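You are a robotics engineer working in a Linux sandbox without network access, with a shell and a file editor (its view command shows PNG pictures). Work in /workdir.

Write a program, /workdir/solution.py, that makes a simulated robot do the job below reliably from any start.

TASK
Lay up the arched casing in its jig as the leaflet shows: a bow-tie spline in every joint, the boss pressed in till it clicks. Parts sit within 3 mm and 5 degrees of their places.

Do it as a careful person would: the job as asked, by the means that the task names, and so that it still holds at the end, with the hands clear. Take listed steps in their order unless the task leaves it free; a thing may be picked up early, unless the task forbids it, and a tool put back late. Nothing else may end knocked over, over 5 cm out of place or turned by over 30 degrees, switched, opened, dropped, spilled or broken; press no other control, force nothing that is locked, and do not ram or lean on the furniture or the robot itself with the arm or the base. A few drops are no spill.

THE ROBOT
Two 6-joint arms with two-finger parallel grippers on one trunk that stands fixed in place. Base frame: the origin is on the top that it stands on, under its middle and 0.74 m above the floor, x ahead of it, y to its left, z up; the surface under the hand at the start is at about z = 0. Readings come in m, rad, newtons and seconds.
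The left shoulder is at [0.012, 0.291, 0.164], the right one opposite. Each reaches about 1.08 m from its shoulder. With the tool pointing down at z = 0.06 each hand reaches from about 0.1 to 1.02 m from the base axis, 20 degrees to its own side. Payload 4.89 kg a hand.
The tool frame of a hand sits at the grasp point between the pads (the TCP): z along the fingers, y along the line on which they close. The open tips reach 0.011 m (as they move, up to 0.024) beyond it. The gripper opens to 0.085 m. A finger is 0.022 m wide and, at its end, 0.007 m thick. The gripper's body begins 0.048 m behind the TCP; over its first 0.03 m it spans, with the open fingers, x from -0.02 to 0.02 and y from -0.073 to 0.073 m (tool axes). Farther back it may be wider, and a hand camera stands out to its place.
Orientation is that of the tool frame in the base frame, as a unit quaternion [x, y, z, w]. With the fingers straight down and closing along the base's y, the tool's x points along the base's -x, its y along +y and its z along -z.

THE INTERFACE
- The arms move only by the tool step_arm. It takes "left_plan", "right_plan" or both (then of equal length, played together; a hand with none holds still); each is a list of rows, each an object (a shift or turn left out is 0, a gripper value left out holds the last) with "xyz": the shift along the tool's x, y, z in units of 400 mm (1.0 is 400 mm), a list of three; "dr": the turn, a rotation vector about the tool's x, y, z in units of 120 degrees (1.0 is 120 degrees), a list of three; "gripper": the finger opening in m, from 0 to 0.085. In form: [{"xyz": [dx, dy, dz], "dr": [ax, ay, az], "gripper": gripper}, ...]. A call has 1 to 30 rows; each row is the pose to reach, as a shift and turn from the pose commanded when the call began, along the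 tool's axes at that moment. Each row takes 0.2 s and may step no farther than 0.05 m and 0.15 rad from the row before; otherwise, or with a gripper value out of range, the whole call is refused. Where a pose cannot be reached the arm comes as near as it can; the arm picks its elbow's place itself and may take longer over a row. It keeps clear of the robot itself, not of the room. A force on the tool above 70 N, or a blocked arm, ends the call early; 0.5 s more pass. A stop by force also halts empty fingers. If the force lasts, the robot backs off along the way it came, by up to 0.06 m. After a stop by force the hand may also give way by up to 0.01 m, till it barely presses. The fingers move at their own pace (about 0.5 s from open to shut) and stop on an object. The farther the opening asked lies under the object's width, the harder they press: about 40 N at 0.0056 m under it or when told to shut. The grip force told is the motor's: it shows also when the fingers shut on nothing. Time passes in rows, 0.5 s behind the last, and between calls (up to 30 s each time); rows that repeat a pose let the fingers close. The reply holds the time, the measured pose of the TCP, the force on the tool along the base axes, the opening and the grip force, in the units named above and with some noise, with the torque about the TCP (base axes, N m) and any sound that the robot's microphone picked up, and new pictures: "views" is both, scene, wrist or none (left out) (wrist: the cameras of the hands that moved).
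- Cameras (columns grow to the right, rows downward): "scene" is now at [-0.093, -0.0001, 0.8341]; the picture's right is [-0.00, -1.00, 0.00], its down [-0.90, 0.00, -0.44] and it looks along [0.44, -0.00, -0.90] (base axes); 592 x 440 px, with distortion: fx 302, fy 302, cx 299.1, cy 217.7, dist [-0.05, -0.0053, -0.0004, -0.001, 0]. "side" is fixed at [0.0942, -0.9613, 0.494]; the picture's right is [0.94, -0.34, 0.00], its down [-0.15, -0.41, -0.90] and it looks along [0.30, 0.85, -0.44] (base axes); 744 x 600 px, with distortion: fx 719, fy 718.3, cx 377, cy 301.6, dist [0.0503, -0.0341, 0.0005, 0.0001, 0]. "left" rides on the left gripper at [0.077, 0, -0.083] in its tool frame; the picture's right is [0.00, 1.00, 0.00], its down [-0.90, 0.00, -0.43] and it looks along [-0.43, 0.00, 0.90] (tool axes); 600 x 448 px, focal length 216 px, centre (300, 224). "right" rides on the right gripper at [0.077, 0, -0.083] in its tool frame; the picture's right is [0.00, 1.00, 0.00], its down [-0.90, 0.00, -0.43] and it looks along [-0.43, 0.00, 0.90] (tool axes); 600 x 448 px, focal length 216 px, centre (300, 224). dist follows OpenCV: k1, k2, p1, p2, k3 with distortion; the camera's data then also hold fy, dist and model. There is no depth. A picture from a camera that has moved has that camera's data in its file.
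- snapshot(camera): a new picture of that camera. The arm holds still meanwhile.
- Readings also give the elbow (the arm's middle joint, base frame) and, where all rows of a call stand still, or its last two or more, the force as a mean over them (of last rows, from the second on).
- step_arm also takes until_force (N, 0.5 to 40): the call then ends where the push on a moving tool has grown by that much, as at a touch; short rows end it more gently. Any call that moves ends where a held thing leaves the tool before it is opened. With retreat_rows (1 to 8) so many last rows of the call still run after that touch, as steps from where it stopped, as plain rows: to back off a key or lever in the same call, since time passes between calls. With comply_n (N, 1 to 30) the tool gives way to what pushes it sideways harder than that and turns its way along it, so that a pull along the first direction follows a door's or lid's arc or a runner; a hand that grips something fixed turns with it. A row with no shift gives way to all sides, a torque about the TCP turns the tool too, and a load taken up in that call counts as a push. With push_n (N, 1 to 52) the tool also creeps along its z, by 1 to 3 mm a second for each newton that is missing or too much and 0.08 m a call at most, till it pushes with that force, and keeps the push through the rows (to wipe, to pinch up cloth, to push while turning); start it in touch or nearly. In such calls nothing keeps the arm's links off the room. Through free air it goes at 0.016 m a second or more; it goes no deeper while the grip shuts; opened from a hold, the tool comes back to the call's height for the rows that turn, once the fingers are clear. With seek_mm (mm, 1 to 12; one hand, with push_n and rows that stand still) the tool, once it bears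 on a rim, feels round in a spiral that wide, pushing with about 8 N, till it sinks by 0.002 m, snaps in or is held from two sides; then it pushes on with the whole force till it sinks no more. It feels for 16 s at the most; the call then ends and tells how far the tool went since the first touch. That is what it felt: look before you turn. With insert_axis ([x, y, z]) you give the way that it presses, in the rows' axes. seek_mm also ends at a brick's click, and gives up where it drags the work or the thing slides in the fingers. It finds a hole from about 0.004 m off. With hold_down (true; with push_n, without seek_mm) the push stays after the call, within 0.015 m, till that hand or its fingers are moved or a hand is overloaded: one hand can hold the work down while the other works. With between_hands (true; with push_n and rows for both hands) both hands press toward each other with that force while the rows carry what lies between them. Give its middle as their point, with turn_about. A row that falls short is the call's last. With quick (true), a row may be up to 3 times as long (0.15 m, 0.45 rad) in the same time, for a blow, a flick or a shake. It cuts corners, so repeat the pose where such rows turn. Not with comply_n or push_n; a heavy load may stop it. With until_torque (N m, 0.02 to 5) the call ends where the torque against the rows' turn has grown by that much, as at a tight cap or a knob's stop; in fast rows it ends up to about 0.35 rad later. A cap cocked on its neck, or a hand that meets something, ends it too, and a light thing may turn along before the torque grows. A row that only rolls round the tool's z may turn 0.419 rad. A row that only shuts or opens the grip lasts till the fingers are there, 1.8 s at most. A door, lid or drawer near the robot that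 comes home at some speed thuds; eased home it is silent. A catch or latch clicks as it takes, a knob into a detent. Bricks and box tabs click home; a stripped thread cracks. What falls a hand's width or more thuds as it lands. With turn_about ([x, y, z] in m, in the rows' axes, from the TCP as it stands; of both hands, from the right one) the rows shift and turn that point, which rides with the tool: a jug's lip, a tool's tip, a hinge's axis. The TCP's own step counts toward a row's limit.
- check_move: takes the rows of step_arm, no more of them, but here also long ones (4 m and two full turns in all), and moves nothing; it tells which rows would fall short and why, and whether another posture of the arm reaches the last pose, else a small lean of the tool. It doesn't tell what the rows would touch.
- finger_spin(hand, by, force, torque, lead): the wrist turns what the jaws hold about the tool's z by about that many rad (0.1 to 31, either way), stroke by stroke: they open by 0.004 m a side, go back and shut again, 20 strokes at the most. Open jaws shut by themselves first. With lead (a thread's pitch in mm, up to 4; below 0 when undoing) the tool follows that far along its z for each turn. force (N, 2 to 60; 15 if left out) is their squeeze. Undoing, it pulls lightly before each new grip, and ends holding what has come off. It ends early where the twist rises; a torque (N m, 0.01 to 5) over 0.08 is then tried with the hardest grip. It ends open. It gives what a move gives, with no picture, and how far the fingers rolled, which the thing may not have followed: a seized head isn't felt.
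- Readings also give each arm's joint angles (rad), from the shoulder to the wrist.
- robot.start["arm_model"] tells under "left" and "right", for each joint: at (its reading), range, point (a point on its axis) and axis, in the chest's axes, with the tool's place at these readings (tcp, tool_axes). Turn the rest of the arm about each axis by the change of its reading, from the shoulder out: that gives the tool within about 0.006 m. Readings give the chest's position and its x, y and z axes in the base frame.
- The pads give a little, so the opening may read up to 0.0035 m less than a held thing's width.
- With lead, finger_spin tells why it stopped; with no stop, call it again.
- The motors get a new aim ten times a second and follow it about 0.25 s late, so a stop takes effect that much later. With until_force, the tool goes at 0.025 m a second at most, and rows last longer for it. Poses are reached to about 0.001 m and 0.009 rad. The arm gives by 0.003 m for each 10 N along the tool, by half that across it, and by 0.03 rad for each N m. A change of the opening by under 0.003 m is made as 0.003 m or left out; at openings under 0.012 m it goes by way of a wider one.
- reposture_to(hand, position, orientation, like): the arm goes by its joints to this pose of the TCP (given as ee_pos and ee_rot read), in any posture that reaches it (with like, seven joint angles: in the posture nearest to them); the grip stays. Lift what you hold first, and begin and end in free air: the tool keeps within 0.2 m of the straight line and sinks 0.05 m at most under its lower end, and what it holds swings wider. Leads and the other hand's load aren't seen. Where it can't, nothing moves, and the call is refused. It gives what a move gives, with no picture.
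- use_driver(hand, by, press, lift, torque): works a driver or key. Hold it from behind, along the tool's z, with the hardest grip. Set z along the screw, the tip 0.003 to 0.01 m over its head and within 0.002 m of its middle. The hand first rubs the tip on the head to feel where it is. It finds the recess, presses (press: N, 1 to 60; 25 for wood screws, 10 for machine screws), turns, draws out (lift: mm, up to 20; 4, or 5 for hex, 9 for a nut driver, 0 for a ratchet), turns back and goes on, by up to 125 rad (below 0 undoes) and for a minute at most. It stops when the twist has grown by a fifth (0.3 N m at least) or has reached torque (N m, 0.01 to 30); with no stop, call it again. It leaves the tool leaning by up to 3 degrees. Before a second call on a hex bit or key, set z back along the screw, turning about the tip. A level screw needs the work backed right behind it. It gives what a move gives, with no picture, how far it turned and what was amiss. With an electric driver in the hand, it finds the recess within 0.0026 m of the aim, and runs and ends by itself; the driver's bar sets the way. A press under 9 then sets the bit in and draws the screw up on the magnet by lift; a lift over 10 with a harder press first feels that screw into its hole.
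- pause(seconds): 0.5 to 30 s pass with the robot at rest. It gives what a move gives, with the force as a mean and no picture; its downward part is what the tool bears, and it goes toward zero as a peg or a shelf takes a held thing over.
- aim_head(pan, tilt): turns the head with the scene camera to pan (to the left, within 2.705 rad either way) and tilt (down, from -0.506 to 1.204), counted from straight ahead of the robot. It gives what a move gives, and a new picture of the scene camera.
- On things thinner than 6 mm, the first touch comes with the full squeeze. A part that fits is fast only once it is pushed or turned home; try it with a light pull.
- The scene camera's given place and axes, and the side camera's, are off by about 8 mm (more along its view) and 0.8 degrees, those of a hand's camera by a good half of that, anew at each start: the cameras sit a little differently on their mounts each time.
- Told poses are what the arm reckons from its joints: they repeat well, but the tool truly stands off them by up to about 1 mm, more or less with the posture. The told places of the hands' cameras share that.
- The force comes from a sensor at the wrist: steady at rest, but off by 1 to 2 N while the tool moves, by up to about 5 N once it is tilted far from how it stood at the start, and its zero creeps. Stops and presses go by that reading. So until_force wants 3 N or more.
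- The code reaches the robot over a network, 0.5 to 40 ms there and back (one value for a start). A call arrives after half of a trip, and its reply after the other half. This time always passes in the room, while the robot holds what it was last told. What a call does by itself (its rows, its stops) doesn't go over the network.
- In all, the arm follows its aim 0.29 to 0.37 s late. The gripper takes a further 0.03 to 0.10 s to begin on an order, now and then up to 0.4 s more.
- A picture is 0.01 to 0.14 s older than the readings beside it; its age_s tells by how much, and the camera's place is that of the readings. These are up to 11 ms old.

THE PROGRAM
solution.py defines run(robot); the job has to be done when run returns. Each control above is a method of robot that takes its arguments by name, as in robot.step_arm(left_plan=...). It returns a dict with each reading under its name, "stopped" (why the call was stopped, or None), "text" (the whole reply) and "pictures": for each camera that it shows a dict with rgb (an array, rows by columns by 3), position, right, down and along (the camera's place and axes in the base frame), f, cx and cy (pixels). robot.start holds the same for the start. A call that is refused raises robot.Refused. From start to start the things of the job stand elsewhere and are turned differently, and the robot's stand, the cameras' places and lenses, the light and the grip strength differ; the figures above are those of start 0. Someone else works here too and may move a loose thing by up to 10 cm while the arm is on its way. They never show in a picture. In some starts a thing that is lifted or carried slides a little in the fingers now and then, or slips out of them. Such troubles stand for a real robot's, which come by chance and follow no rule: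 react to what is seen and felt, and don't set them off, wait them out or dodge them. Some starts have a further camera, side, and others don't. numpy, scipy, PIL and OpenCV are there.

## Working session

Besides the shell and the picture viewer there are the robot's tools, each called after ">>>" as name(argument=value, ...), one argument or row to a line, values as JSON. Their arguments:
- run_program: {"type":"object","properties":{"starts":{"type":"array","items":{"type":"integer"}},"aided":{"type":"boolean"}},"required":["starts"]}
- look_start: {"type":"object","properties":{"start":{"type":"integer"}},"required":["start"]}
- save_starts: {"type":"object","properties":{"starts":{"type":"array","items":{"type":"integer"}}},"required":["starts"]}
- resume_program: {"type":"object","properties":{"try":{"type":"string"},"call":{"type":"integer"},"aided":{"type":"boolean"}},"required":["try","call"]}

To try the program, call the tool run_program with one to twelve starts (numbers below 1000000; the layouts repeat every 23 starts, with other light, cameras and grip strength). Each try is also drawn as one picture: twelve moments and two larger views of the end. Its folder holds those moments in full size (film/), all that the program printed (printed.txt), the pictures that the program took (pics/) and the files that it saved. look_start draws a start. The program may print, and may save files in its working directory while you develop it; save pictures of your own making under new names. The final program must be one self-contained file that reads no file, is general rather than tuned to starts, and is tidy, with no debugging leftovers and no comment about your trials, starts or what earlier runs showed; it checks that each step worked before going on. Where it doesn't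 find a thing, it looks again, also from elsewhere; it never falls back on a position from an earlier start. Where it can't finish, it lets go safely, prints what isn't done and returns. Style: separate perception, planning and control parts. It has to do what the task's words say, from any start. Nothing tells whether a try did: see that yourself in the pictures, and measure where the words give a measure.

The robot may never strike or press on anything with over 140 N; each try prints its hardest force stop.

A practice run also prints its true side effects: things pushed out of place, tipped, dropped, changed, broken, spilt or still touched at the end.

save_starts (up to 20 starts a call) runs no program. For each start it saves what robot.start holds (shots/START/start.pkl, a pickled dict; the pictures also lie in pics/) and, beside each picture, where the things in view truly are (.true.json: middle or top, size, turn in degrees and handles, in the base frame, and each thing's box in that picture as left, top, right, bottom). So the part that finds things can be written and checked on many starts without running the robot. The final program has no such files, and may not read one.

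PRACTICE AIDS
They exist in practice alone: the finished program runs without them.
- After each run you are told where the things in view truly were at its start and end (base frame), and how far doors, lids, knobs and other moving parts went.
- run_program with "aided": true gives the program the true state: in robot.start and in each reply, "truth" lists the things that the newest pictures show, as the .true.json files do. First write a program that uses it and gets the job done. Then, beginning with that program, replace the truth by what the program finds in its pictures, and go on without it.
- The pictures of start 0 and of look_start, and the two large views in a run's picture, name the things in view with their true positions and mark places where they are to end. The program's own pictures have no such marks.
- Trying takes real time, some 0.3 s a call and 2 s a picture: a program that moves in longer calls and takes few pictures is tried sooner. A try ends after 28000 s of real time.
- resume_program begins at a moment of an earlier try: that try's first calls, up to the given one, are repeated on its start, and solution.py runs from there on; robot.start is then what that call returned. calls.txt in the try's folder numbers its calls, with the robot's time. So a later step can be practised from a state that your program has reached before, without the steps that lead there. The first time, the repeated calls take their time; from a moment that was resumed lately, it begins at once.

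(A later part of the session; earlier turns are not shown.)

View /workdir/view/a.png

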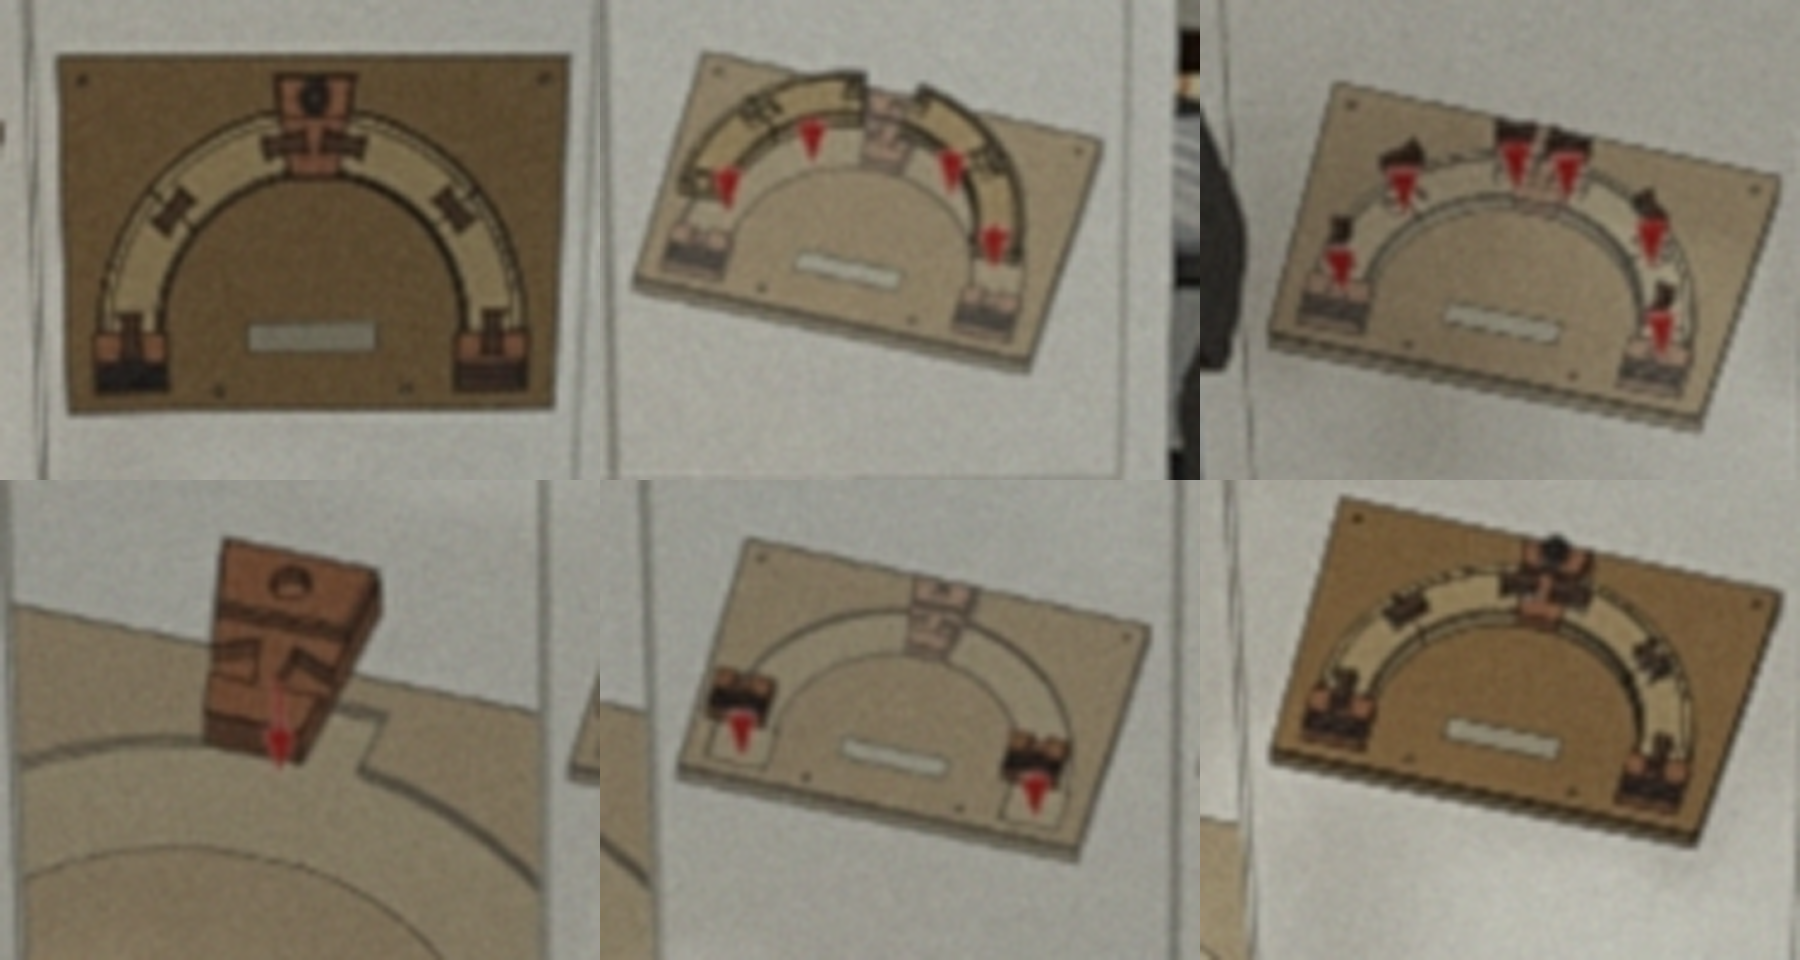

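View /workdir/view/b.png

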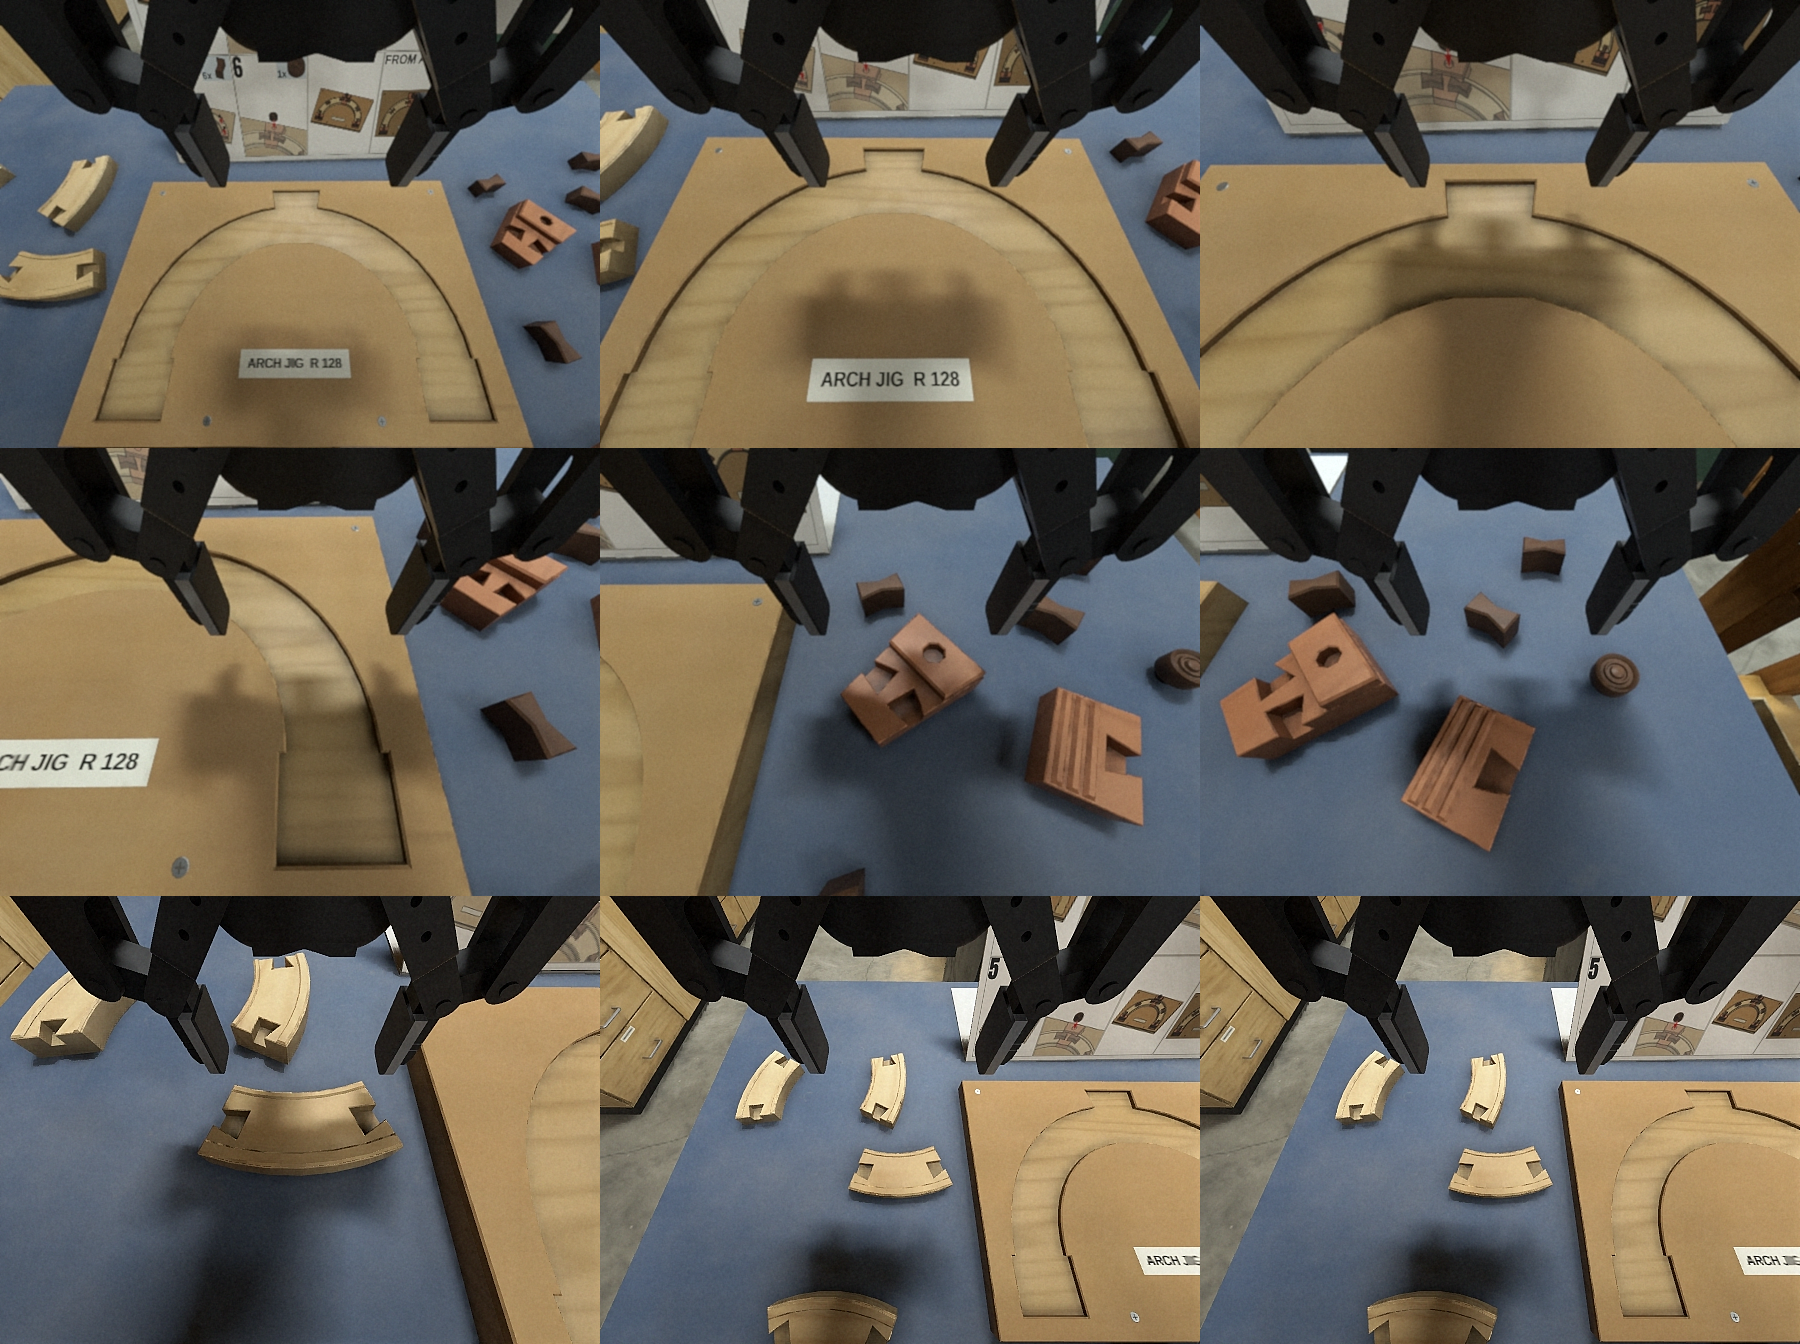

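```bash
cd /workdir; cat > dev/lib0.py <<'E'
import numpy as np, pickle
from scipy.spatial.transform import Rotation as Rot
def down(yaw,tilt=0):
    return Rot.from_euler('z',yaw,degrees=True).as_matrix()@Rot.from_euler('y',tilt,degrees=True).as_matrix()@np.diag([-1.,1,-1])
class Bot:
    def __init__(s,robot):
        s.r=robot; s.last=robot.start; s.n=0; s.cmd={h:s.pose(h) for h in ('left','right')}; s.shots=[]
    def pose(s,h):
        return np.array(s.last[h+'_ee_pos']),Rot.from_quat(s.last[h+'_ee_rot']).as_matrix()
    def move(s,h,p,R,grip=None,step=0.045,hold=0,quiet=False,**kw):
        p=np.array(p,float)
        while True:
            p0,R0=s.cmd[h]
            d=R0.T@(p-p0); rv=Rot.from_matrix(R0.T@R).as_rotvec()
            n=max(1,int(np.ceil(np.linalg.norm(d)/step)),int(np.ceil(np.linalg.norm(rv)/0.14)))
            rows=[]
            for i in list(range(1,min(n,26)+1))+[min(n,26)]*hold:
                r={'xyz':list(d*i/n/0.4),'dr':list(rv*i/n/np.radians(120))}
                if grip is not None: r['gripper']=grip
                rows.append(r)
            s.last=s.r.step_arm(**{h+'_plan':rows},**kw)
            f=min(n,26)/n
            s.cmd[h]=(p0+R0@d*f,R0@Rot.from_rotvec(rv*f).as_matrix())
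            if s.last['stopped']: s.cmd[h]=s.pose(h)
            if n<=26 or s.last['stopped']: break
        p1,R1=s.pose(h)
        if not quiet: print(h,'to',p.round(4),'err',((p1-p)*1000).round(1),np.degrees(Rot.from_matrix(R1@R.T).as_rotvec()).round(2),s.last['stopped'],s.last[h+'_joint angles'],'F',s.last[h+'_ft_force'],'gap',s.last[h+'_finger_gap'],'t',s.last['clock'])
        return s.last
    def snap(s,cam,tag=''):
        r=s.r.snapshot(camera=cam)
        p=dict(r['pictures'][cam]); p['cam']=cam; p['tag']=tag; p['truth']=r.get('truth'); p['reading']={k:v for k,v in s.last.items() if k not in('pictures','truth','text')}
        s.shots.append(p)
        pickle.dump(p,open(f'shot{len(s.shots)-1:03d}.pkl','wb'))
        return r
    def look(s,h,target,dist,yaw,tilt,tag,off=25):
        """camera looks at target; off = angle of the sight line from the tool axis"""
        R=down(yaw,tilt); a=np.radians(off)
        ray=R@np.array([-np.sin(a),0,np.cos(a)])
        p=np.array(target)-ray*dist-R@np.array([0.077,0,-0.083])
        s.move(h,p,R,hold=2); s.snap(h,tag)
E
cat dev/lib0.py > solution.py; cat >> solution.py <<'E'
def run(robot):
    b=Bot(robot)
    b.move('left',[0.64,0.06,0.35],down(0))
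    b.move('left',[0.45,0.45,0.35],down(0))
    J=[0.33,-0.04,0.02]
    def jig(h,yaws):
        for yaw in yaws:
            b.look(h,J,0.28,yaw,0,'jig',10)
        b.look(h,J,0.26,0,20,'jig',15)
        b.look(h,J,0.26,0,-15,'jig',15)
        for t,yaw in (([0.22,-0.19,0.02],0),([0.22,-0.19,0.02],60),([0.36,-0.16,0.02],-30),([0.44,-0.04,0.02],0),([0.44,-0.04,0.02],70),([0.44,-0.04,0.02],-70),([0.36,0.08,0.02],30),([0.22,0.11,0.02],0),([0.22,0.11,0.02],-60)):
            b.look(h,t,0.14,yaw,0,'jigclose',15)
    jig('right',[0,-45,-90,0,45,90,135])
    for name,t,yaws in (('key',[0.394,-0.335,0.02],(-139+90,-139+180,-139+270,-139)),('imp',[0.351,-0.441,0.02],(-114,-24,66,140)),('spl',[0.45,-0.45,0.02],(54,-36,-126)),('boss',[0.404,-0.53,0.015],(-90,0))):
        for yaw in yaws:
            b.move('right',b.cmd['right'][0]*[1,1,0]+[0,0,0.1],down(np.clip(yaw,-60,60)),quiet=True)
            b.look('right',t,0.125,yaw,0,name,5)
            if abs(yaw)<100: b.look('right',t,0.095,yaw,-25,name,15)
    b.move('right',[0.42,-0.46,0.1],down(0))
    # touches
    for g in (0.085,0.06,0.05,0.036,0.02,0.0):
        b.move('right',[0.33,-0.04,0.07],down(0),grip=g,hold=4,quiet=True)
        b.move('right',[0.33,-0.04,0.02],down(0),step=0.002,until_force=4)
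        if g in (0.05,0.036): b.snap('right','fingers')
    for xy in ([0.41,-0.04],[0.215,-0.195],[0.215,0.11],[0.33,-0.30]):
        b.move('right',b.cmd['right'][0]*[1,1,0]+[0,0,0.08],down(0),quiet=True)
        b.move('right',xy+[0.08],down(0),quiet=True)
        b.move('right',xy+[0.06],down(0),quiet=True)
        b.move('right',xy+[0.01],down(0),step=0.002,until_force=4)
    print(b.last['text'])
    b.move('right',[0.33,-0.3,0.1],down(0),grip=0.085)
    p=np.array([0.33,-0.1,0.1])
    b.move('right',p,down(0))
    b.move('right',p,down(0),hold=3)
    for d in ([.3,0,0],[.3,0,0],[.3,0,0],[-.3,0,0],[-.3,0,0],[0,.3,0],[0,.3,0],[0,-.3,0],[0,-1,0],[0,0,-3],[0,0,-3],[0,0,3]):
        p=p+np.array(d)/1000; b.move('right',p,down(0))
    b.move('right',[0.42,-0.46,0.3],down(0))
    jig('left',[0,45,90,0,-45,-90,-135])
    for yaw in (-88,2,92):
        b.move('left',b.cmd['left'][0]*[1,1,0]+[0,0,0.1],down(np.clip(yaw,-60,60)),quiet=True)
        b.look('left',[0.345,0.271,0.02],0.125,yaw,0,'seg',5)
        b.look('left',[0.345,0.271,0.02],0.1,yaw,-25,'seg',15)
    b.move('left',[0.4,0.3,0.15],down(0))
    for yaw in (-90,0,90):
        b.look('left',[0.471,0.465,0.02],0.125,yaw,0,'seg2',5)
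E
```

```text
(no output)
```

>>> run_program(
  starts=[0],
)

```text
start 0: the program ran to its end; ended at 293 s after 198 calls; force stops 0; side effects: none; picture: runs/005_start0/film.png
truly, at the start (base frame, m): tapered keystone middle [0.394, -0.335, 0.015], turned -139.0 degrees; reeded impost block middle [0.351, -0.441, 0.011], turned 156.0 degrees; reeded impost block middle [0.162, -0.324, 0.011], turned 111.0 degrees; curved casing segment middle [0.345, 0.271, 0.011], turned 92.0 degrees; curved casing segment middle [0.471, 0.465, 0.011], turned -11.0 degrees; curved casing segment middle [0.471, 0.294, 0.011], turned 173.0 degrees; curved casing segment middle [0.192, 0.336, 0.011], turned -93.0 degrees; bow-tie spline middle [0.143, -0.251, 0.012], turned 169.0 degrees; bow-tie spline middle [0.272, -0.307, 0.012], turned -74.0 degrees; bow-tie spline middle [0.476, -0.314, 0.012], turned -161.0 degrees; bow-tie spline middle [0.212, -0.44, 0.012], turned -169.0 degrees; bow-tie spline middle [0.45, -0.45, 0.012], turned 144.0 degrees; bow-tie spline middle [0.522, -0.493, 0.012], turned 175.0 degrees; round walnut boss middle [0.404, -0.53, 0.01], turned 137.0 degrees; leaflet middle [0.632, -0.045, 0.133], turned -89.0 degrees
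truly, at the end (base frame, m): tapered keystone middle [0.394, -0.335, 0.015], turned -139.0 degrees; reeded impost block middle [0.351, -0.441, 0.011], turned 156.0 degrees; reeded impost block middle [0.162, -0.324, 0.011], turned 111.0 degrees; curved casing segment middle [0.345, 0.271, 0.011], turned 92.0 degrees; curved casing segment middle [0.46, 0.401, 0.011], turned -12.0 degrees; curved casing segment middle [0.471, 0.294, 0.011], turned 173.0 degrees; curved casing segment middle [0.192, 0.336, 0.011], turned -93.0 degrees; bow-tie spline middle [0.143, -0.251, 0.012], turned 169.0 degrees; bow-tie spline middle [0.272, -0.307, 0.012], turned -74.0 degrees; bow-tie spline middle [0.476, -0.314, 0.012], turned -161.0 degrees; bow-tie spline middle [0.212, -0.44, 0.012], turned -169.0 degrees; bow-tie spline middle [0.45, -0.45, 0.012], turned 144.0 degrees; bow-tie spline middle [0.522, -0.493, 0.012], turned 175.0 degrees; round walnut boss middle [0.404, -0.53, 0.01], turned 137.0 degrees
[-0.9, -0.9, 1.1] gap 0.0851 t 248.0
left to [ 0.4539 -0.0017  0.0722] err [-0.3 -0.8 -0.2] [ 0.04 -0.25  0.05] None [0.588, 0.375, 0.0, 1.873, 2.251, 1.573, 1.808] F [-0.3, -1.4, 0.8] gap 0.0851 t 250.8
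left to [ 0.4539 -0.0783  0.0722] err [ 0.5 -0.5 -0.3] [ 0.09 -0.07 -0.05] None [0.691, 0.49, 0.0, 1.691, 2.183, 1.573, -0.532] F [-0.4, 0.6, 1.4] gap 0.0851 t 255.5
left to [0.3953 0.1004 0.0722] err [-0.1 -0.9 -0.1] [ 0.14 -0.08 -0.09] None [0.471, 0.143, 0.0, 2.19, 2.335, 1.574, 0.993] F [-0.4, -0.6, 0.8] gap 0.0851 t 259.1
left to [0.2608 0.11   0.0722] err [-0.4 -0.7 -0.3] [-0.11 -0.11  0.  ] None [0.627, -0.087, 0.0, 2.431, 2.346, 1.571, 0.627] F [0.3, -0.1, 0.5] gap 0.0851 t 260.9
left to [0.2404 0.0747 0.0722] err [-0.3 -0.9 -0.6] [ 0.24 -0.27 -0.1 ] None [0.744, -0.03, 0.0, 2.377, 2.349, 1.576, -0.305] F [-0.8, 0.2, 1.0] gap 0.0851 t 263.5
left to [0.3473 0.2049 0.0615] err [-0.1 -0.4 -0.3] [-0.16 -0.    0.11] None [0.26, -0.087, 0.0, 2.47, 2.382, 1.571, -1.272] F [-1.1, -0.3, 1.0] gap 0.0851 t 266.2
left to [0.3464 0.2304 0.0539] err [ 0.2 -0.4 -0. ] [-0.   -0.05  0.  ] None [-0.169, -0.206, 0.0, 2.651, 2.382, 1.138, -1.717] F [-0.7, -1.1, 1.4] gap 0.0851 t 268.0
left to [0.4111 0.2733 0.0615] err [-0.4 -0.8 -0.6] [-0.34 -0.01  0.06] None [0.035, -0.03, 0.0, 2.417, 2.388, 1.566, 0.072] F [-0.7, -0.6, 1.1] gap 0.0851 t 272.4
left to [0.3856 0.2724 0.0539] err [-0.5 -1.  -0.6] [-0.11  0.04  0.09] None [0.079, -0.038, 0.0, 2.759, 3.154, 1.618, 0.105] F [-2.0, -1.4, 1.3] gap 0.0851 t 274.3
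left to [0.3427 0.3371 0.0615] err [ 0.1 -0.5 -0.5] [ 0.16 -0.16  0.11] None [-0.185, -0.297, 0.0, 2.62, 2.325, 1.573, 1.424] F [-0.2, -0.6, 1.2] gap 0.0851 t 278.3
left to [0.3436 0.3116 0.0539] err [ 0.5 -0.2  0.1] [ 0.25 -0.21  0.11] None [0.25, -0.042, 0.0, 2.494, 2.323, 1.991, 1.885] F [-1.2, 1.1, 0.2] gap 0.0851 t 280.1
left to [0.4  0.3  0.15] err [ 0.  -0.5 -0.6] [-0.11 -0.23 -0.34] None [-0.042, -0.271, 0.0, 2.325, 2.059, 1.569, -0.047] F [-0.6, 0.2, 0.9] gap 0.0851 t 283.2
left to [0.471  0.3989 0.0615] err [ 0.1 -0.5 -0.5] [-0.24  0.08 -0.  ] None [-0.281, 0.049, 0.0, 2.337, 2.384, 1.567, -1.852] F [-0.7, -0.8, 0.6] gap 0.0851 t 286.6
left to [0.5371 0.465  0.0615] err [ 0.1 -0.6 -0.5] [0.11 0.   0.  ] None [-0.375, 0.197, 0.0, 2.161, 2.358, 1.573, -0.375] F [-0.7, -0.5, 1.1] gap 0.0851 t 290.0
left to [0.471  0.5311 0.0615] err [ 0.2 -0.4 -0.2] [-0.16  0.   -0.08] None [-0.583, 0.08, 0.0, 2.3, 2.381, 1.571, 0.986] F [-0.2, -0.4, 0.7] gap 0.0851 t 293.4
```

```bash
cd /workdir/runs/005_start0; grep -n -v "None" printed.txt | grep -v "^[0-9]*:\(left\|right\)_\|chest\|head" | cut -c1-260; grep "^right to \[ 0.33[0-9]* *-0.\(1\|09\)" printed.txt | cut -c1-75; python3 -c "
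import cv2,numpy as np,glob,pickle
S=[pickle.load(open(f,'rb')) for f in sorted(glob.glob('shot*.pkl'))]
print([(i,s['tag']) for i,s in enumerate(S)])
def crop(s,t,w):
    d=np.array(t)-s['position']; z=d@s['along']; u=s['cx']+s['f']*d@s['right']/z; v=s['cy']+s['f']*d@s['down']/z
    k=440/(w*s['f']/z)
    M=np.array([[-k,0,220+k*u],[0,-k,220+k*v]])
    return cv2.warpAffine(s['rgb'][:,:,::-1],M,(440,440),flags=cv2.INTER_CUBIC)
T={'key':([0.394,-0.335,0.02],0.11),'imp':([0.351,-0.441,0.02],0.095),'spl':([0.45,-0.45,0.015],0.06),'boss':([0.404,-0.53,0.012],0.05),'seg':([0.345,0.271,0.02],0.15)}
ims=[crop(s,*T[s['tag']]) for s in S if s['tag'] in ('key','imp')]
ims+= [np.zeros_like(ims[0])]*(-len(ims)%4)
cv2.imwrite('/workdir/view/a.png',np.vstack([np.hstack(ims[i:i+4]) for i in range(0,len(ims),4)]))
ims=[crop(s,*T[s['tag']]) for s in S if s['tag'] in ('spl','boss','seg')]
ims+= [np.zeros_like(ims[0])]*(-len(ims)%4)
cv2.imwrite('/workdir/view/b.png',np.vstack([np.hstack(ims[i:i+4]) for i in range(0,len(ims),4)]))
"
```

```text
53:clock: 199.5
70:right joints allow a turn about the tool's z of: [2.793, -2.443]
right to [ 0.33 -0.1   0.1 ] err [-415.6   16.3   91.5] [-1.72 10.3  72.11]
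right to [ 0.33 -0.1   0.1 ] err [-415.5   16.3   91.5] [-1.59 10.3  72.11]
right to [ 0.3303 -0.1     0.1   ] err [-415.9   17.2   91.5] [-1.59 10.3  
right to [ 0.3306 -0.1     0.1   ] err [-416.2   17.2   91.5] [-1.59 10.3  
right to [ 0.3309 -0.1     0.1   ] err [-416.5   17.2   91.5] [-1.59 10.3  
right to [ 0.3306 -0.1     0.1   ] err [-416.2   17.2   91.5] [-1.59 10.3  
right to [ 0.3303 -0.1     0.1   ] err [-415.9   16.4   91.6] [-1.59 10.3  
right to [ 0.3303 -0.0997  0.1   ] err [-415.9   16.1   91.5] [-1.59 10.3  
right to [ 0.3303 -0.0994  0.1   ] err [-417.1   15.6   91.3] [-1.72 10.3  
right to [ 0.3303 -0.0997  0.1   ] err [-417.1   15.9   91.3] [-1.59 10.3  
right to [ 0.3303 -0.1007  0.1   ] err [-415.5   17.2   91.4] [-1.59 10.3  
right to [ 0.3303 -0.1007  0.097 ] err [-415.7   17.2   91.8] [-1.59 10.3  
right to [ 0.3303 -0.1007  0.094 ] err [-415.7   16.    91.5] [-1.59 10.3  
right to [ 0.3303 -0.1007  0.097 ] err [-415.6   16.9   91.3] [-1.59 10.3  
[(0, 'jig'), (1, 'jig'), (2, 'jig'), (3, 'jig'), (4, 'jig'), (5, 'jig'), (6, 'jig'), (7, 'jig'), (8, 'jig'), (9, 'jigclose'), (10, 'jigclose'), (11, 'jigclose'), (12, 'jigclose'), (13, 'jigclose'), (14, 'jigclose'), (15, 'jigclose'), (16, 'jigclose'), (17, 'jigclose'), (18, 'key'), (19, 'key'), (20, 'key'), (21, 'key'), (22, 'key'), (23, 'key'), (24, 'imp'), (25, 'imp'), (26, 'imp'), (27, 'imp'), (28, 'imp'), (29, 'imp'), (30, 'spl'), (31, 'spl'), (32, 'spl'), (33, 'spl'), (34, 'spl'), (35, 'boss'), (36, 'boss'), (37, 'boss'), (38, 'boss'), (39, 'fingers'), (40, 'fingers'), (41, 'jig'), (42, 'jig'), (43, 'jig'), (44, 'jig'), (45, 'jig'), (46, 'jig'), (47, 'jig'), (48, 'jig'), (49, 'jig'), (50, 'jigclose'), (51, 'jigclose'), (52, 'jigclose'), (53, 'jigclose'), (54, 'jigclose'), (55, 'jigclose'), (56, 'jigclose'),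 (57, 'jigclose'), (58, 'jigclose'), (59, 'seg'), (60, 'seg'), (61, 'seg'), (62, 'seg'), (63, 'seg'), (64, 'seg'), (65, 'seg2'), (66, 'seg2'), (67, 'seg2')]
```

View /workdir/view/a.png

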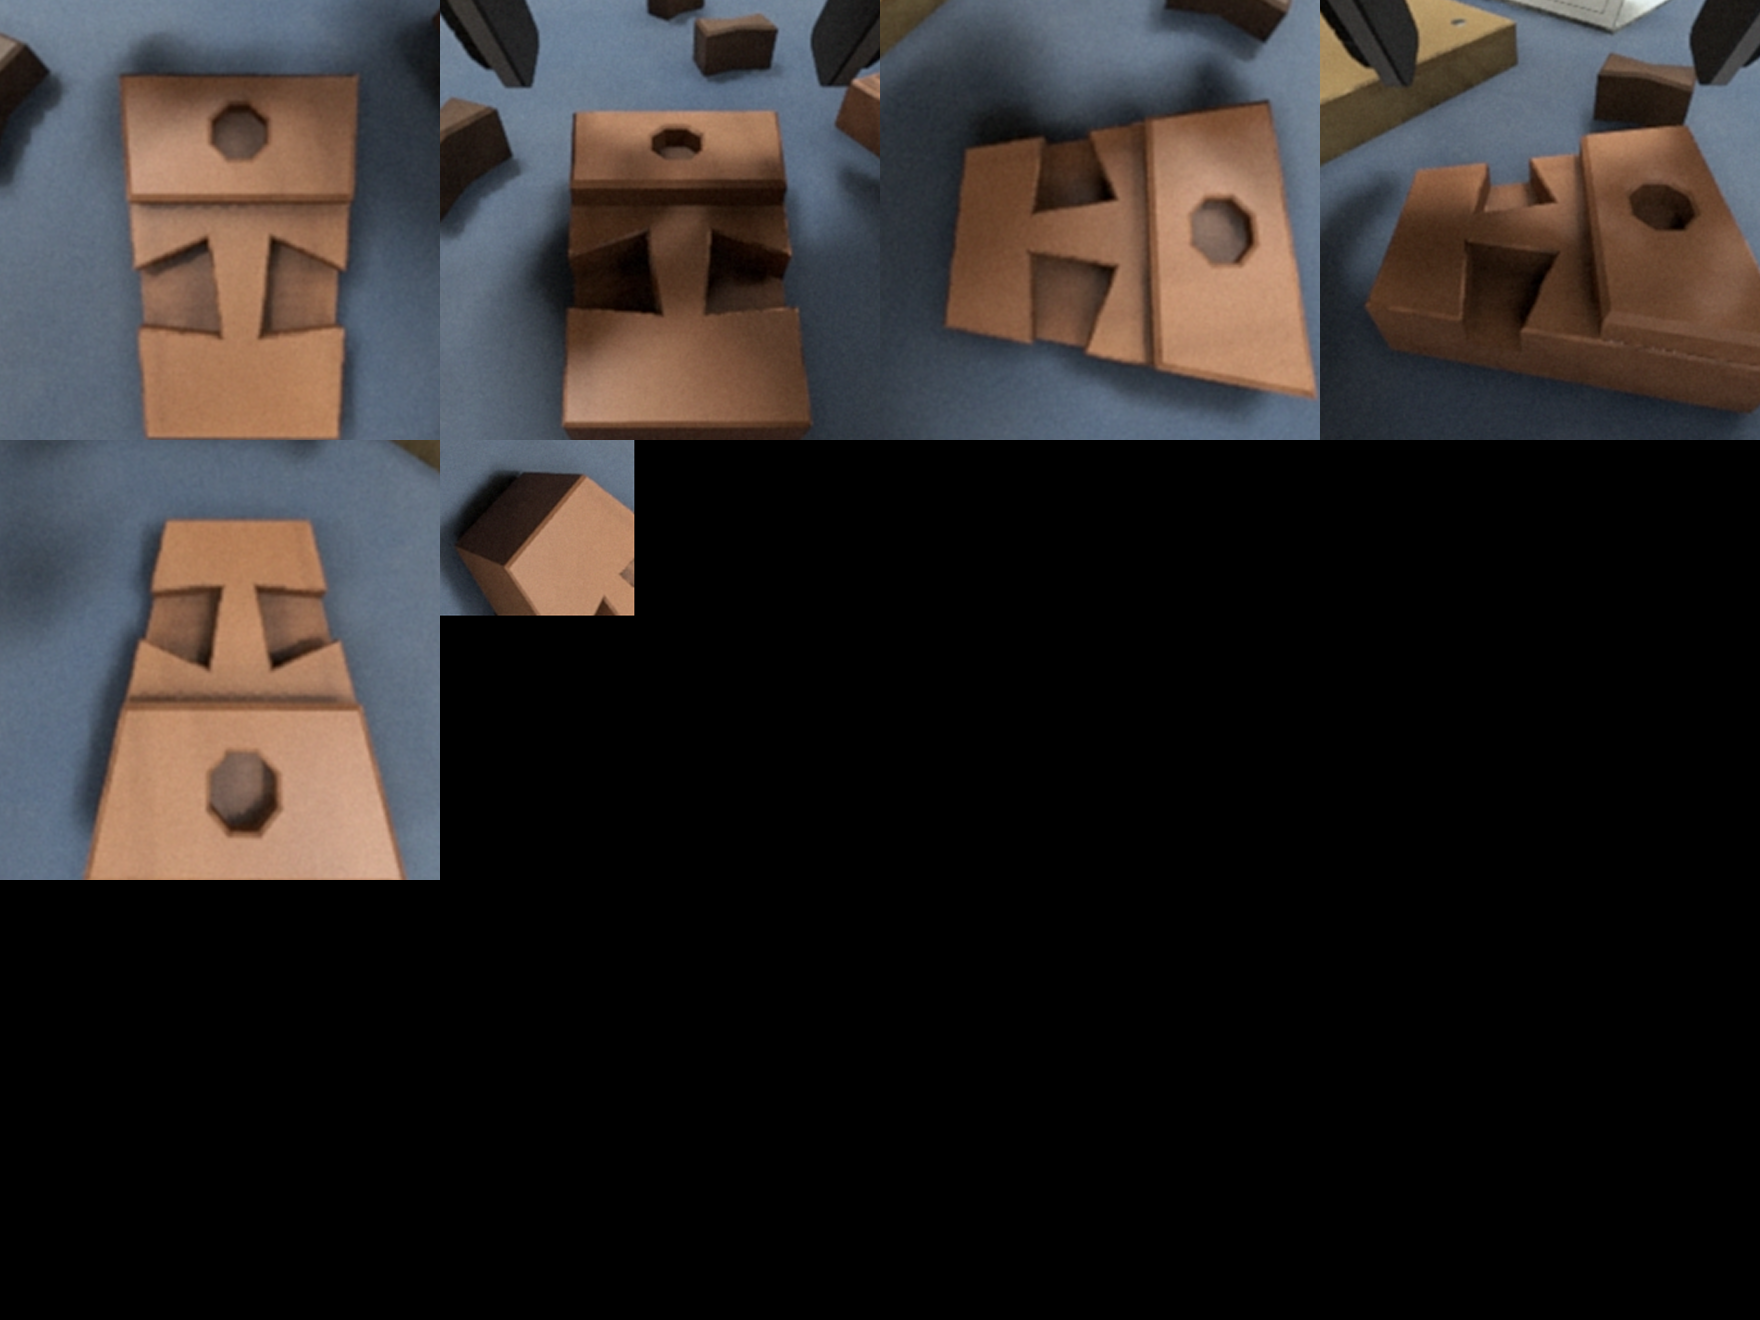

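View /workdir/view/b.png

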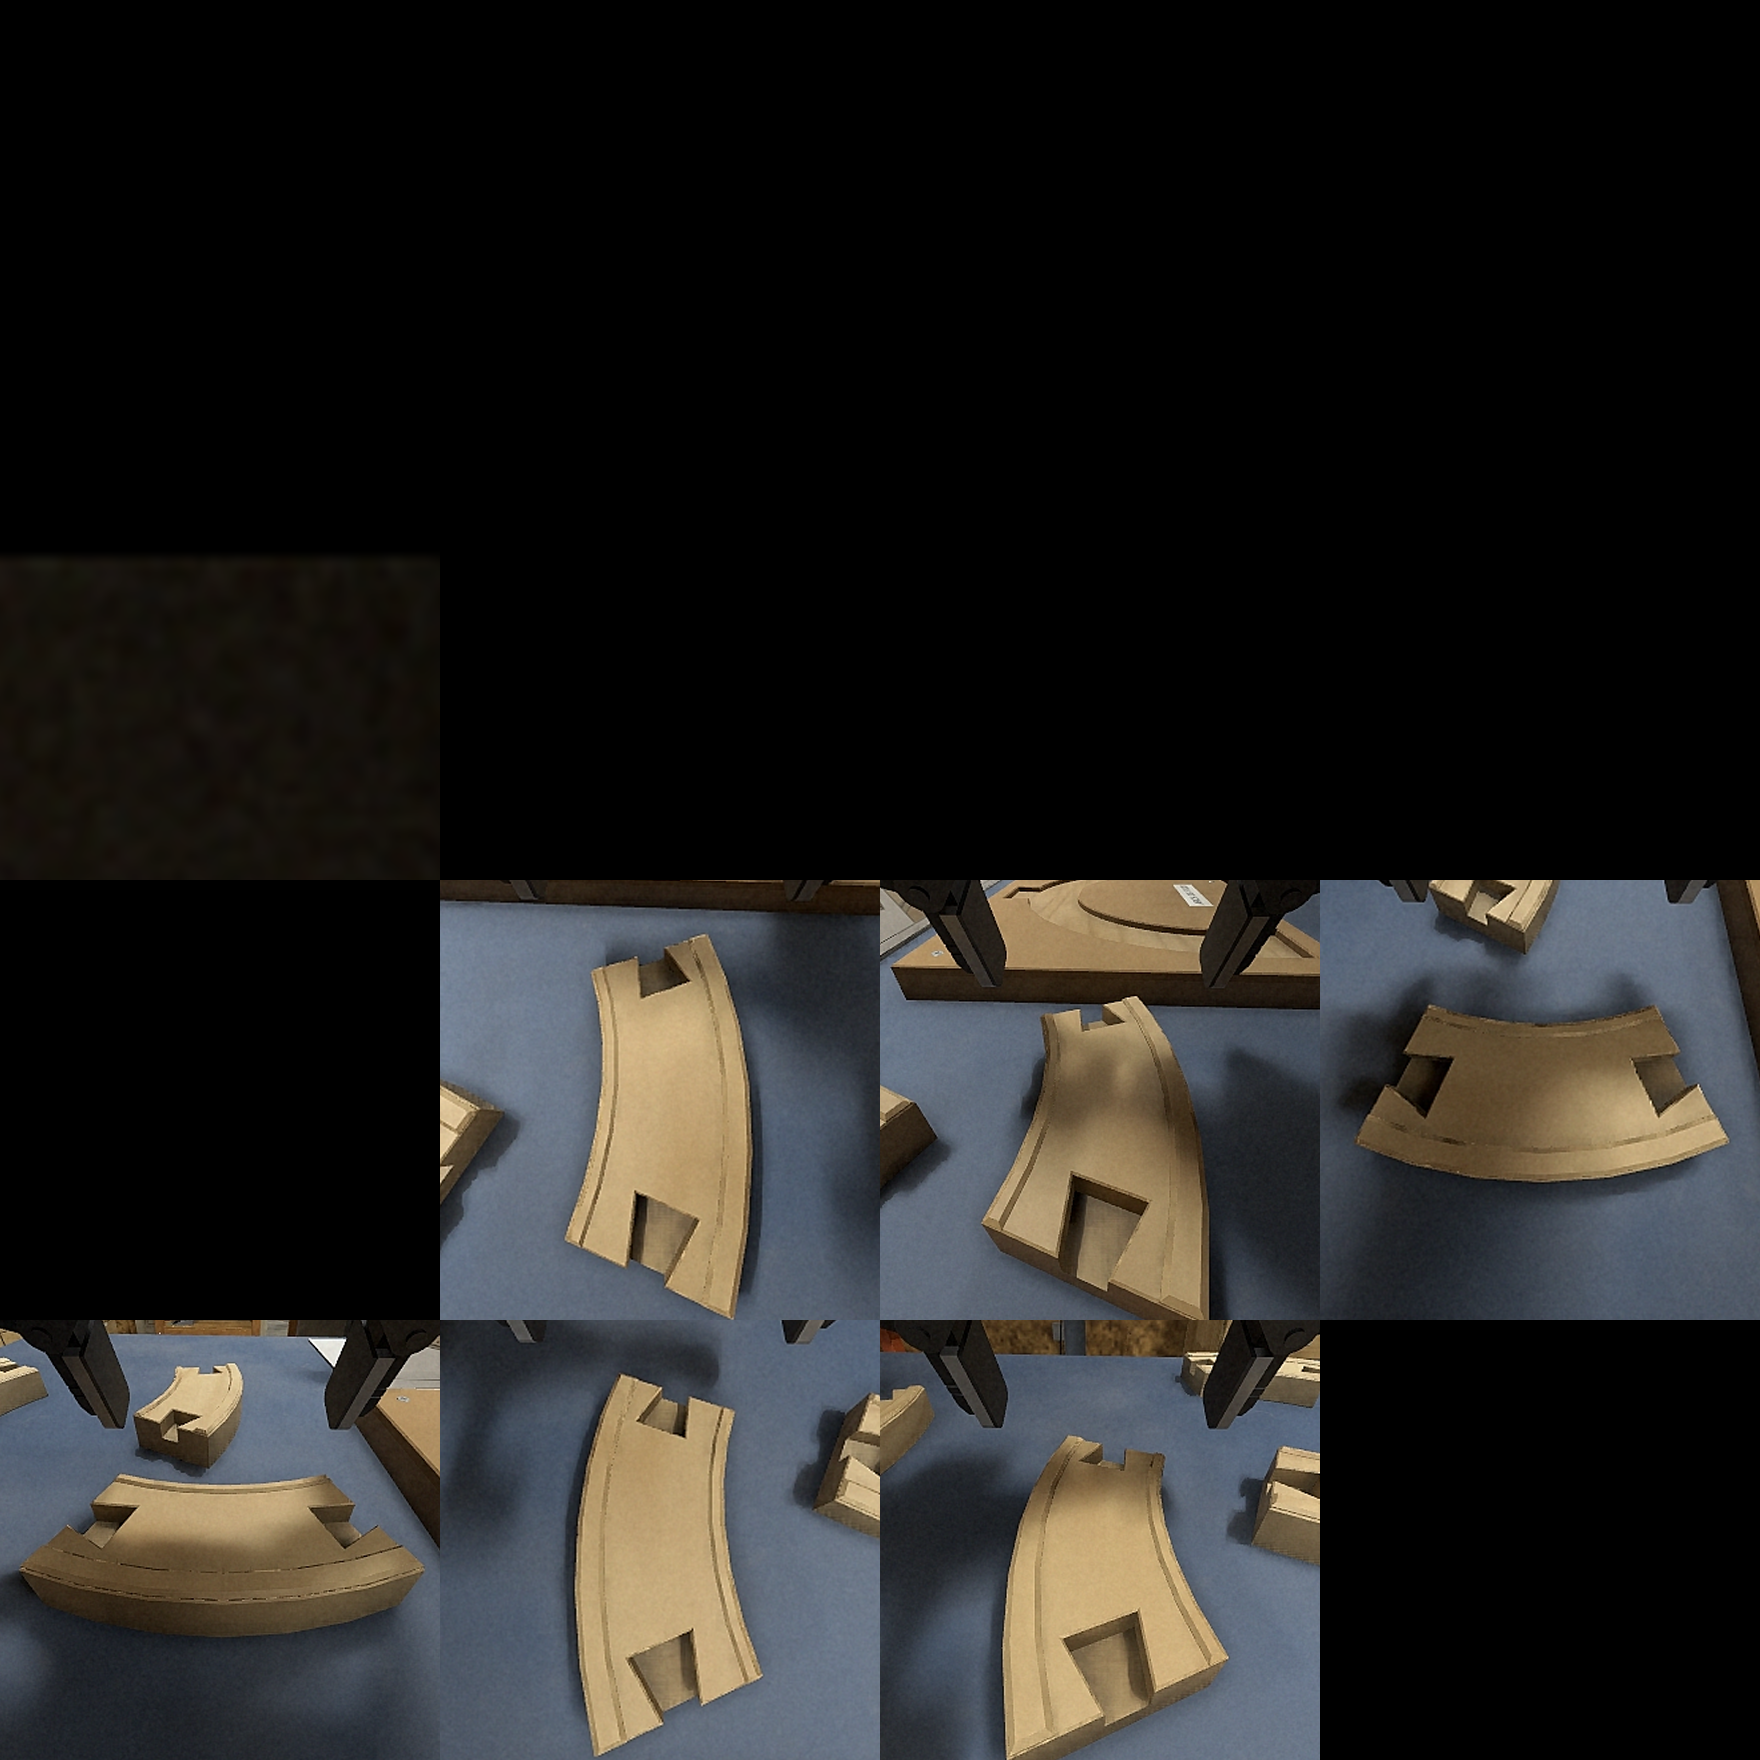

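```bash
cd /workdir/runs/005_start0; sed -n '3,34p' printed.txt | cut -c1-175 | awk '{$1=$1};1'
```

```text
right to [ 0.3584 -0.04 0.2127] err [-0.1 -0.5 0.8] [-0.23 -0.11 0.11] None [0.625, -0.01, 0.0, 1.929, 1.918, 1.574, 0.623] F [0.2, 0.1, 0.0] gap 0.0851 t 6.8
right to [ 0.3501 -0.0601 0.2127] err [0.2 0.2 0.3] [ 0. 0. -0.18] None [0.599, -0.061, 0.0, 1.979, 1.918, 1.571, 1.386] F [0.1, 0.7, -0.6] gap 0.0851 t 9.1
right to [ 0.33 -0.0684 0.2127] err [-0.1 -0.4 0.1] [ 0. -0.16 -0.32] None [0.609, -0.112, 0.0, 2.025, 1.916, 1.571, 2.183] F [0.3, 0.8, -0.2] gap 0.0851 t 11.3
right to [ 0.3584 -0.04 0.2127] err [ 0.3 -0.4 -0.1] [-0.23 0. -0.11] None [0.625, -0.009, 0.0, 1.929, 1.918, 1.573, 0.625] F [0.1, 0.1, -0.7] gap 0.0851 t 14.7
right to [ 0.3501 -0.0199 0.2127] err [ 0. -0.7 -0. ] [ 0.04 -0.11 -0.23] None [0.668, 0.016, 0.0, 1.906, 1.923, 1.571, -0.115] F [0.6, 0.7, -0.7] gap 0.0851 t 17.0
right to [ 0.33 -0.0116 0.2127] err [ 0.9 -0.5 0.5] [ 0.08 -0.08 -0.16] None [0.707, 0.003, 0.0, 1.915, 1.923, 1.571, -0.859] F [0.2, 0.8, 0.1] gap 0.0851 t 19.2
right to [ 0.3099 -0.0199 0.2127] err [ 0.7 0.1 -0.1] [ 0.26 0.02 -0.18] None [0.723, -0.04, 0.0, 1.96, 1.923, 1.567, -1.632] F [0.4, 0.2, -1.0] gap 0.0851 t 21.4
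right to [ 0.3966 -0.04 0.1747] err [ 0.2 -0.2 0.2] [ 0.23 0.04 -0.04] None [0.496, 0.215, 0.0, 1.74, 1.646, 1.403, 0.469] F [-0.1, 1.3, -0.5] gap 0.0851 t 25.9
right to [ 0.2959 -0.04 0.1849] err [0.7 0.1 0.5] [ 0.13 0.05 -0.1 ] None [0.815, -0.115, 0.0, 2.178, 2.248, 1.759, 0.798] F [0.4, -0.1, -0.2] gap 0.0851 t 27.9
right to [ 0.2608 -0.19 0.0722] err [ 0. 0.4 -0.1] [0.23 0.11 0.23] None [0.396, -0.29, 0.0, 2.576, 2.286, 1.567, 0.393] F [0.1, 0.0, -0.1] gap 0.0851 t 29.9
right to [ 0.2404 -0.1547 0.0722] err [0.2 0.1 0.4] [ 0.02 -0.26 0.26] None [0.545, -0.236, 0.0, 2.541, 2.307, 1.573, -0.506] F [0.3, 0.2, -0.6] gap 0.0851 t 32.6
right to [ 0.3953 -0.1804 0.0722] err [-0.2 -0.2 -0.3] [0.14 0.08 0.09] None [0.286, 0.023, 0.0, 2.325, 2.346, 1.567, 0.81] F [0.0, 0.4, 0.3] gap 0.0851 t 36.0
right to [ 0.4808 -0.04 0.0722] err [-0.4 -0.4 -0. ] [0.11 0.23 0.23] None [0.494, 0.354, 0.0, 1.902, 2.255, 1.567, 0.49] F [0.1, 0.3, -0.5] gap 0.0851 t 37.8
right to [ 0.4539 -0.0017 0.0722] err [ 0.3 -0.3 -0. ] [-0.23 0.12 -0.2 ] None [0.581, 0.37, 0.0, 1.878, 2.244, 1.573, -0.637] F [0.5, 0.1, -0.2] gap 0.0851 t 40.6
right to [ 0.4539 -0.0783 0.0722] err [-0.4 -0.4 0.2] [ 0.09 -0.07 -0.05] None [0.454, 0.262, 0.0, 2.035, 2.299, 1.569, 1.677] F [-0.5, 1.6, -0.6] gap 0.0851 t 45.3
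right to [0.3953 0.1004 0.0722] err [ 0.1 -0.1 0.5] [ 0.14 -0.08 -0.09] None [0.78, 0.456, 0.0, 1.747, 2.204, 1.569, 0.258] F [0.2, 0.4, -0.6] gap 0.0851 t 48.9
right to [0.2608 0.11 0.0722] err [ 0. -0.3 0.5] [ 0.11 0.23 -0.23] None [0.969, 0.353, 0.0, 1.902, 2.255, 1.567, 0.97] F [0.1, 0.4, 0.4] gap 0.0851 t 50.7
right to [0.2404 0.0747 0.0722] err [0. 0.1 0.1] [0.06 0.1 0.1 ] None [0.963, 0.272, 0.0, 2.019, 2.293, 1.569, 2.009] F [-0.1, 0.9, -0.9] gap 0.0851 t 53.4
right to [ 0.4374 -0.3849 0.0615] err [-0.2 -0.2 -0.2] [ 0.1 -0.05 -0.18] None [-0.271, -0.033, 0.0, 2.421, 2.386, 1.567, 0.588] F [-0.4, 0.3, -0.7] gap 0.0851 t 57.8
right to [ 0.4227 -0.3681 0.0501] err [-0.4 0.1 -0.1] [ 0.31 0.09 -0.22] None [-0.021, 0.042, 0.0, 2.623, 2.964, 1.885, 0.791] F [0.3, -0.8, -1.3] gap 0.0851 t 59.6
right to [ 0.4439 -0.2916 0.0615] err [-0.5 -0.1 -0.2] [ 0. 0. -0.04] None [-0.014, 0.031, 0.0, 2.356, 2.388, 1.571, -0.731] F [0.0, 0.3, -0.4] gap 0.0851 t 64.1
right to [ 0.4271 -0.3063 0.0501] err [ 0.1 -0. 0.2] [0.04 0.21 0.18] None [-0.314, -0.066, 0.0, 2.693, 2.857, 1.199, -0.988] F [0.8, 0.2, -0.1] gap 0.0851 t 65.9
right to [ 0.3506 -0.2851 0.0615] err [-0.5 -0.2 -0. ] [-0.1 0.05 -0.03] None [0.003, -0.208, 0.0, 2.559, 2.351, 1.571, -2.283] F [0.0, 0.4, -0.2] gap 0.0851 t 70.2
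right to [ 0.3441 -0.3784 0.0615] err [-66.5 152.6 -26.7] [ 1.3000e-01 5.0000e-02 -1.2419e+02] None [0.251, -0.215, 0.0, 2.667, 2.452, 1.571, -1.438] F [1.8, -0.5, 3.7] gap
right to [ 0.3241 -0.5014 0.0615] err [-138.4 360.7 -27.2] [ 0.66 -0.24 -124.15] None [0.698, -0.161, 0.0, 2.635, 2.482, 1.576, -1.428] F [1.3, -2.0, 4.9] gap 0.0858 t
right to [ 0.4114 -0.4679 0.0615] err [-233.1 299. -2.6] [ -0.25 -0.52 -123.95] None [0.634, -0.353, 0.0, 2.655, 2.297, 1.578, -3.067] F [0.2, 1.1, -0.7] gap 0.0851 t
right to [ 0.391 -0.4588 0.0501] err [-202.8 298.9 1.7] [ 11.23 -0.42 -124.32] None [0.627, -0.127, 0.0, 2.471, 2.066, 1.564, -3.061] F [-0.3, -0.1, -1.1] gap 0.0851
right to [ 0.3779 -0.3806 0.0615] err [-192.7 218.2 -10.5] [ 12.31 16.37 144.51] None [0.63, -0.14, 0.0, 2.485, 2.075, 1.569, -3.065] F [-0.5, 0.0, -1.2] gap 0.0851 t 87.1
right to [ 0.3688 -0.401 0.0501] err [-172.8 247.3 -11.8] [ 6.34 10.94 144.94] None [0.621, 0.134, 0.0, 2.272, 1.808, 1.557, -3.065] F [-1.2, 0.6, -1.4] gap 0.0851 t 88.
right to [ 0.3004 -0.3985 0.0615] err [-95.2 248.2 22.5] [-1.32 10.01 72.22] None [0.642, -0.218, 0.0, 2.447, 2.066, 1.592, -3.061] F [0.5, 1.2, -0.6] gap 0.0851 t 91.0
right to [ 0.4889 -0.3965 0.0615] err [-229.6 424.2 -5.3] [-1.61 9.92 72.29] None [0.867, 0.283, 0.0, 2.016, 2.135, 1.557, -1.34] F [-0.6, -0.4, -0.8] gap 0.0851 t 95.8
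right to [ 0.4757 -0.4146 0.0501] err [-204.6 423.3 -4.3] [-1.72 9.89 72.18] None [0.613, 0.237, 0.0, 2.185, 2.253, 1.166, -1.592] F [-1.4, 1.1, 0.6] gap 0.0851 t 97.6
```

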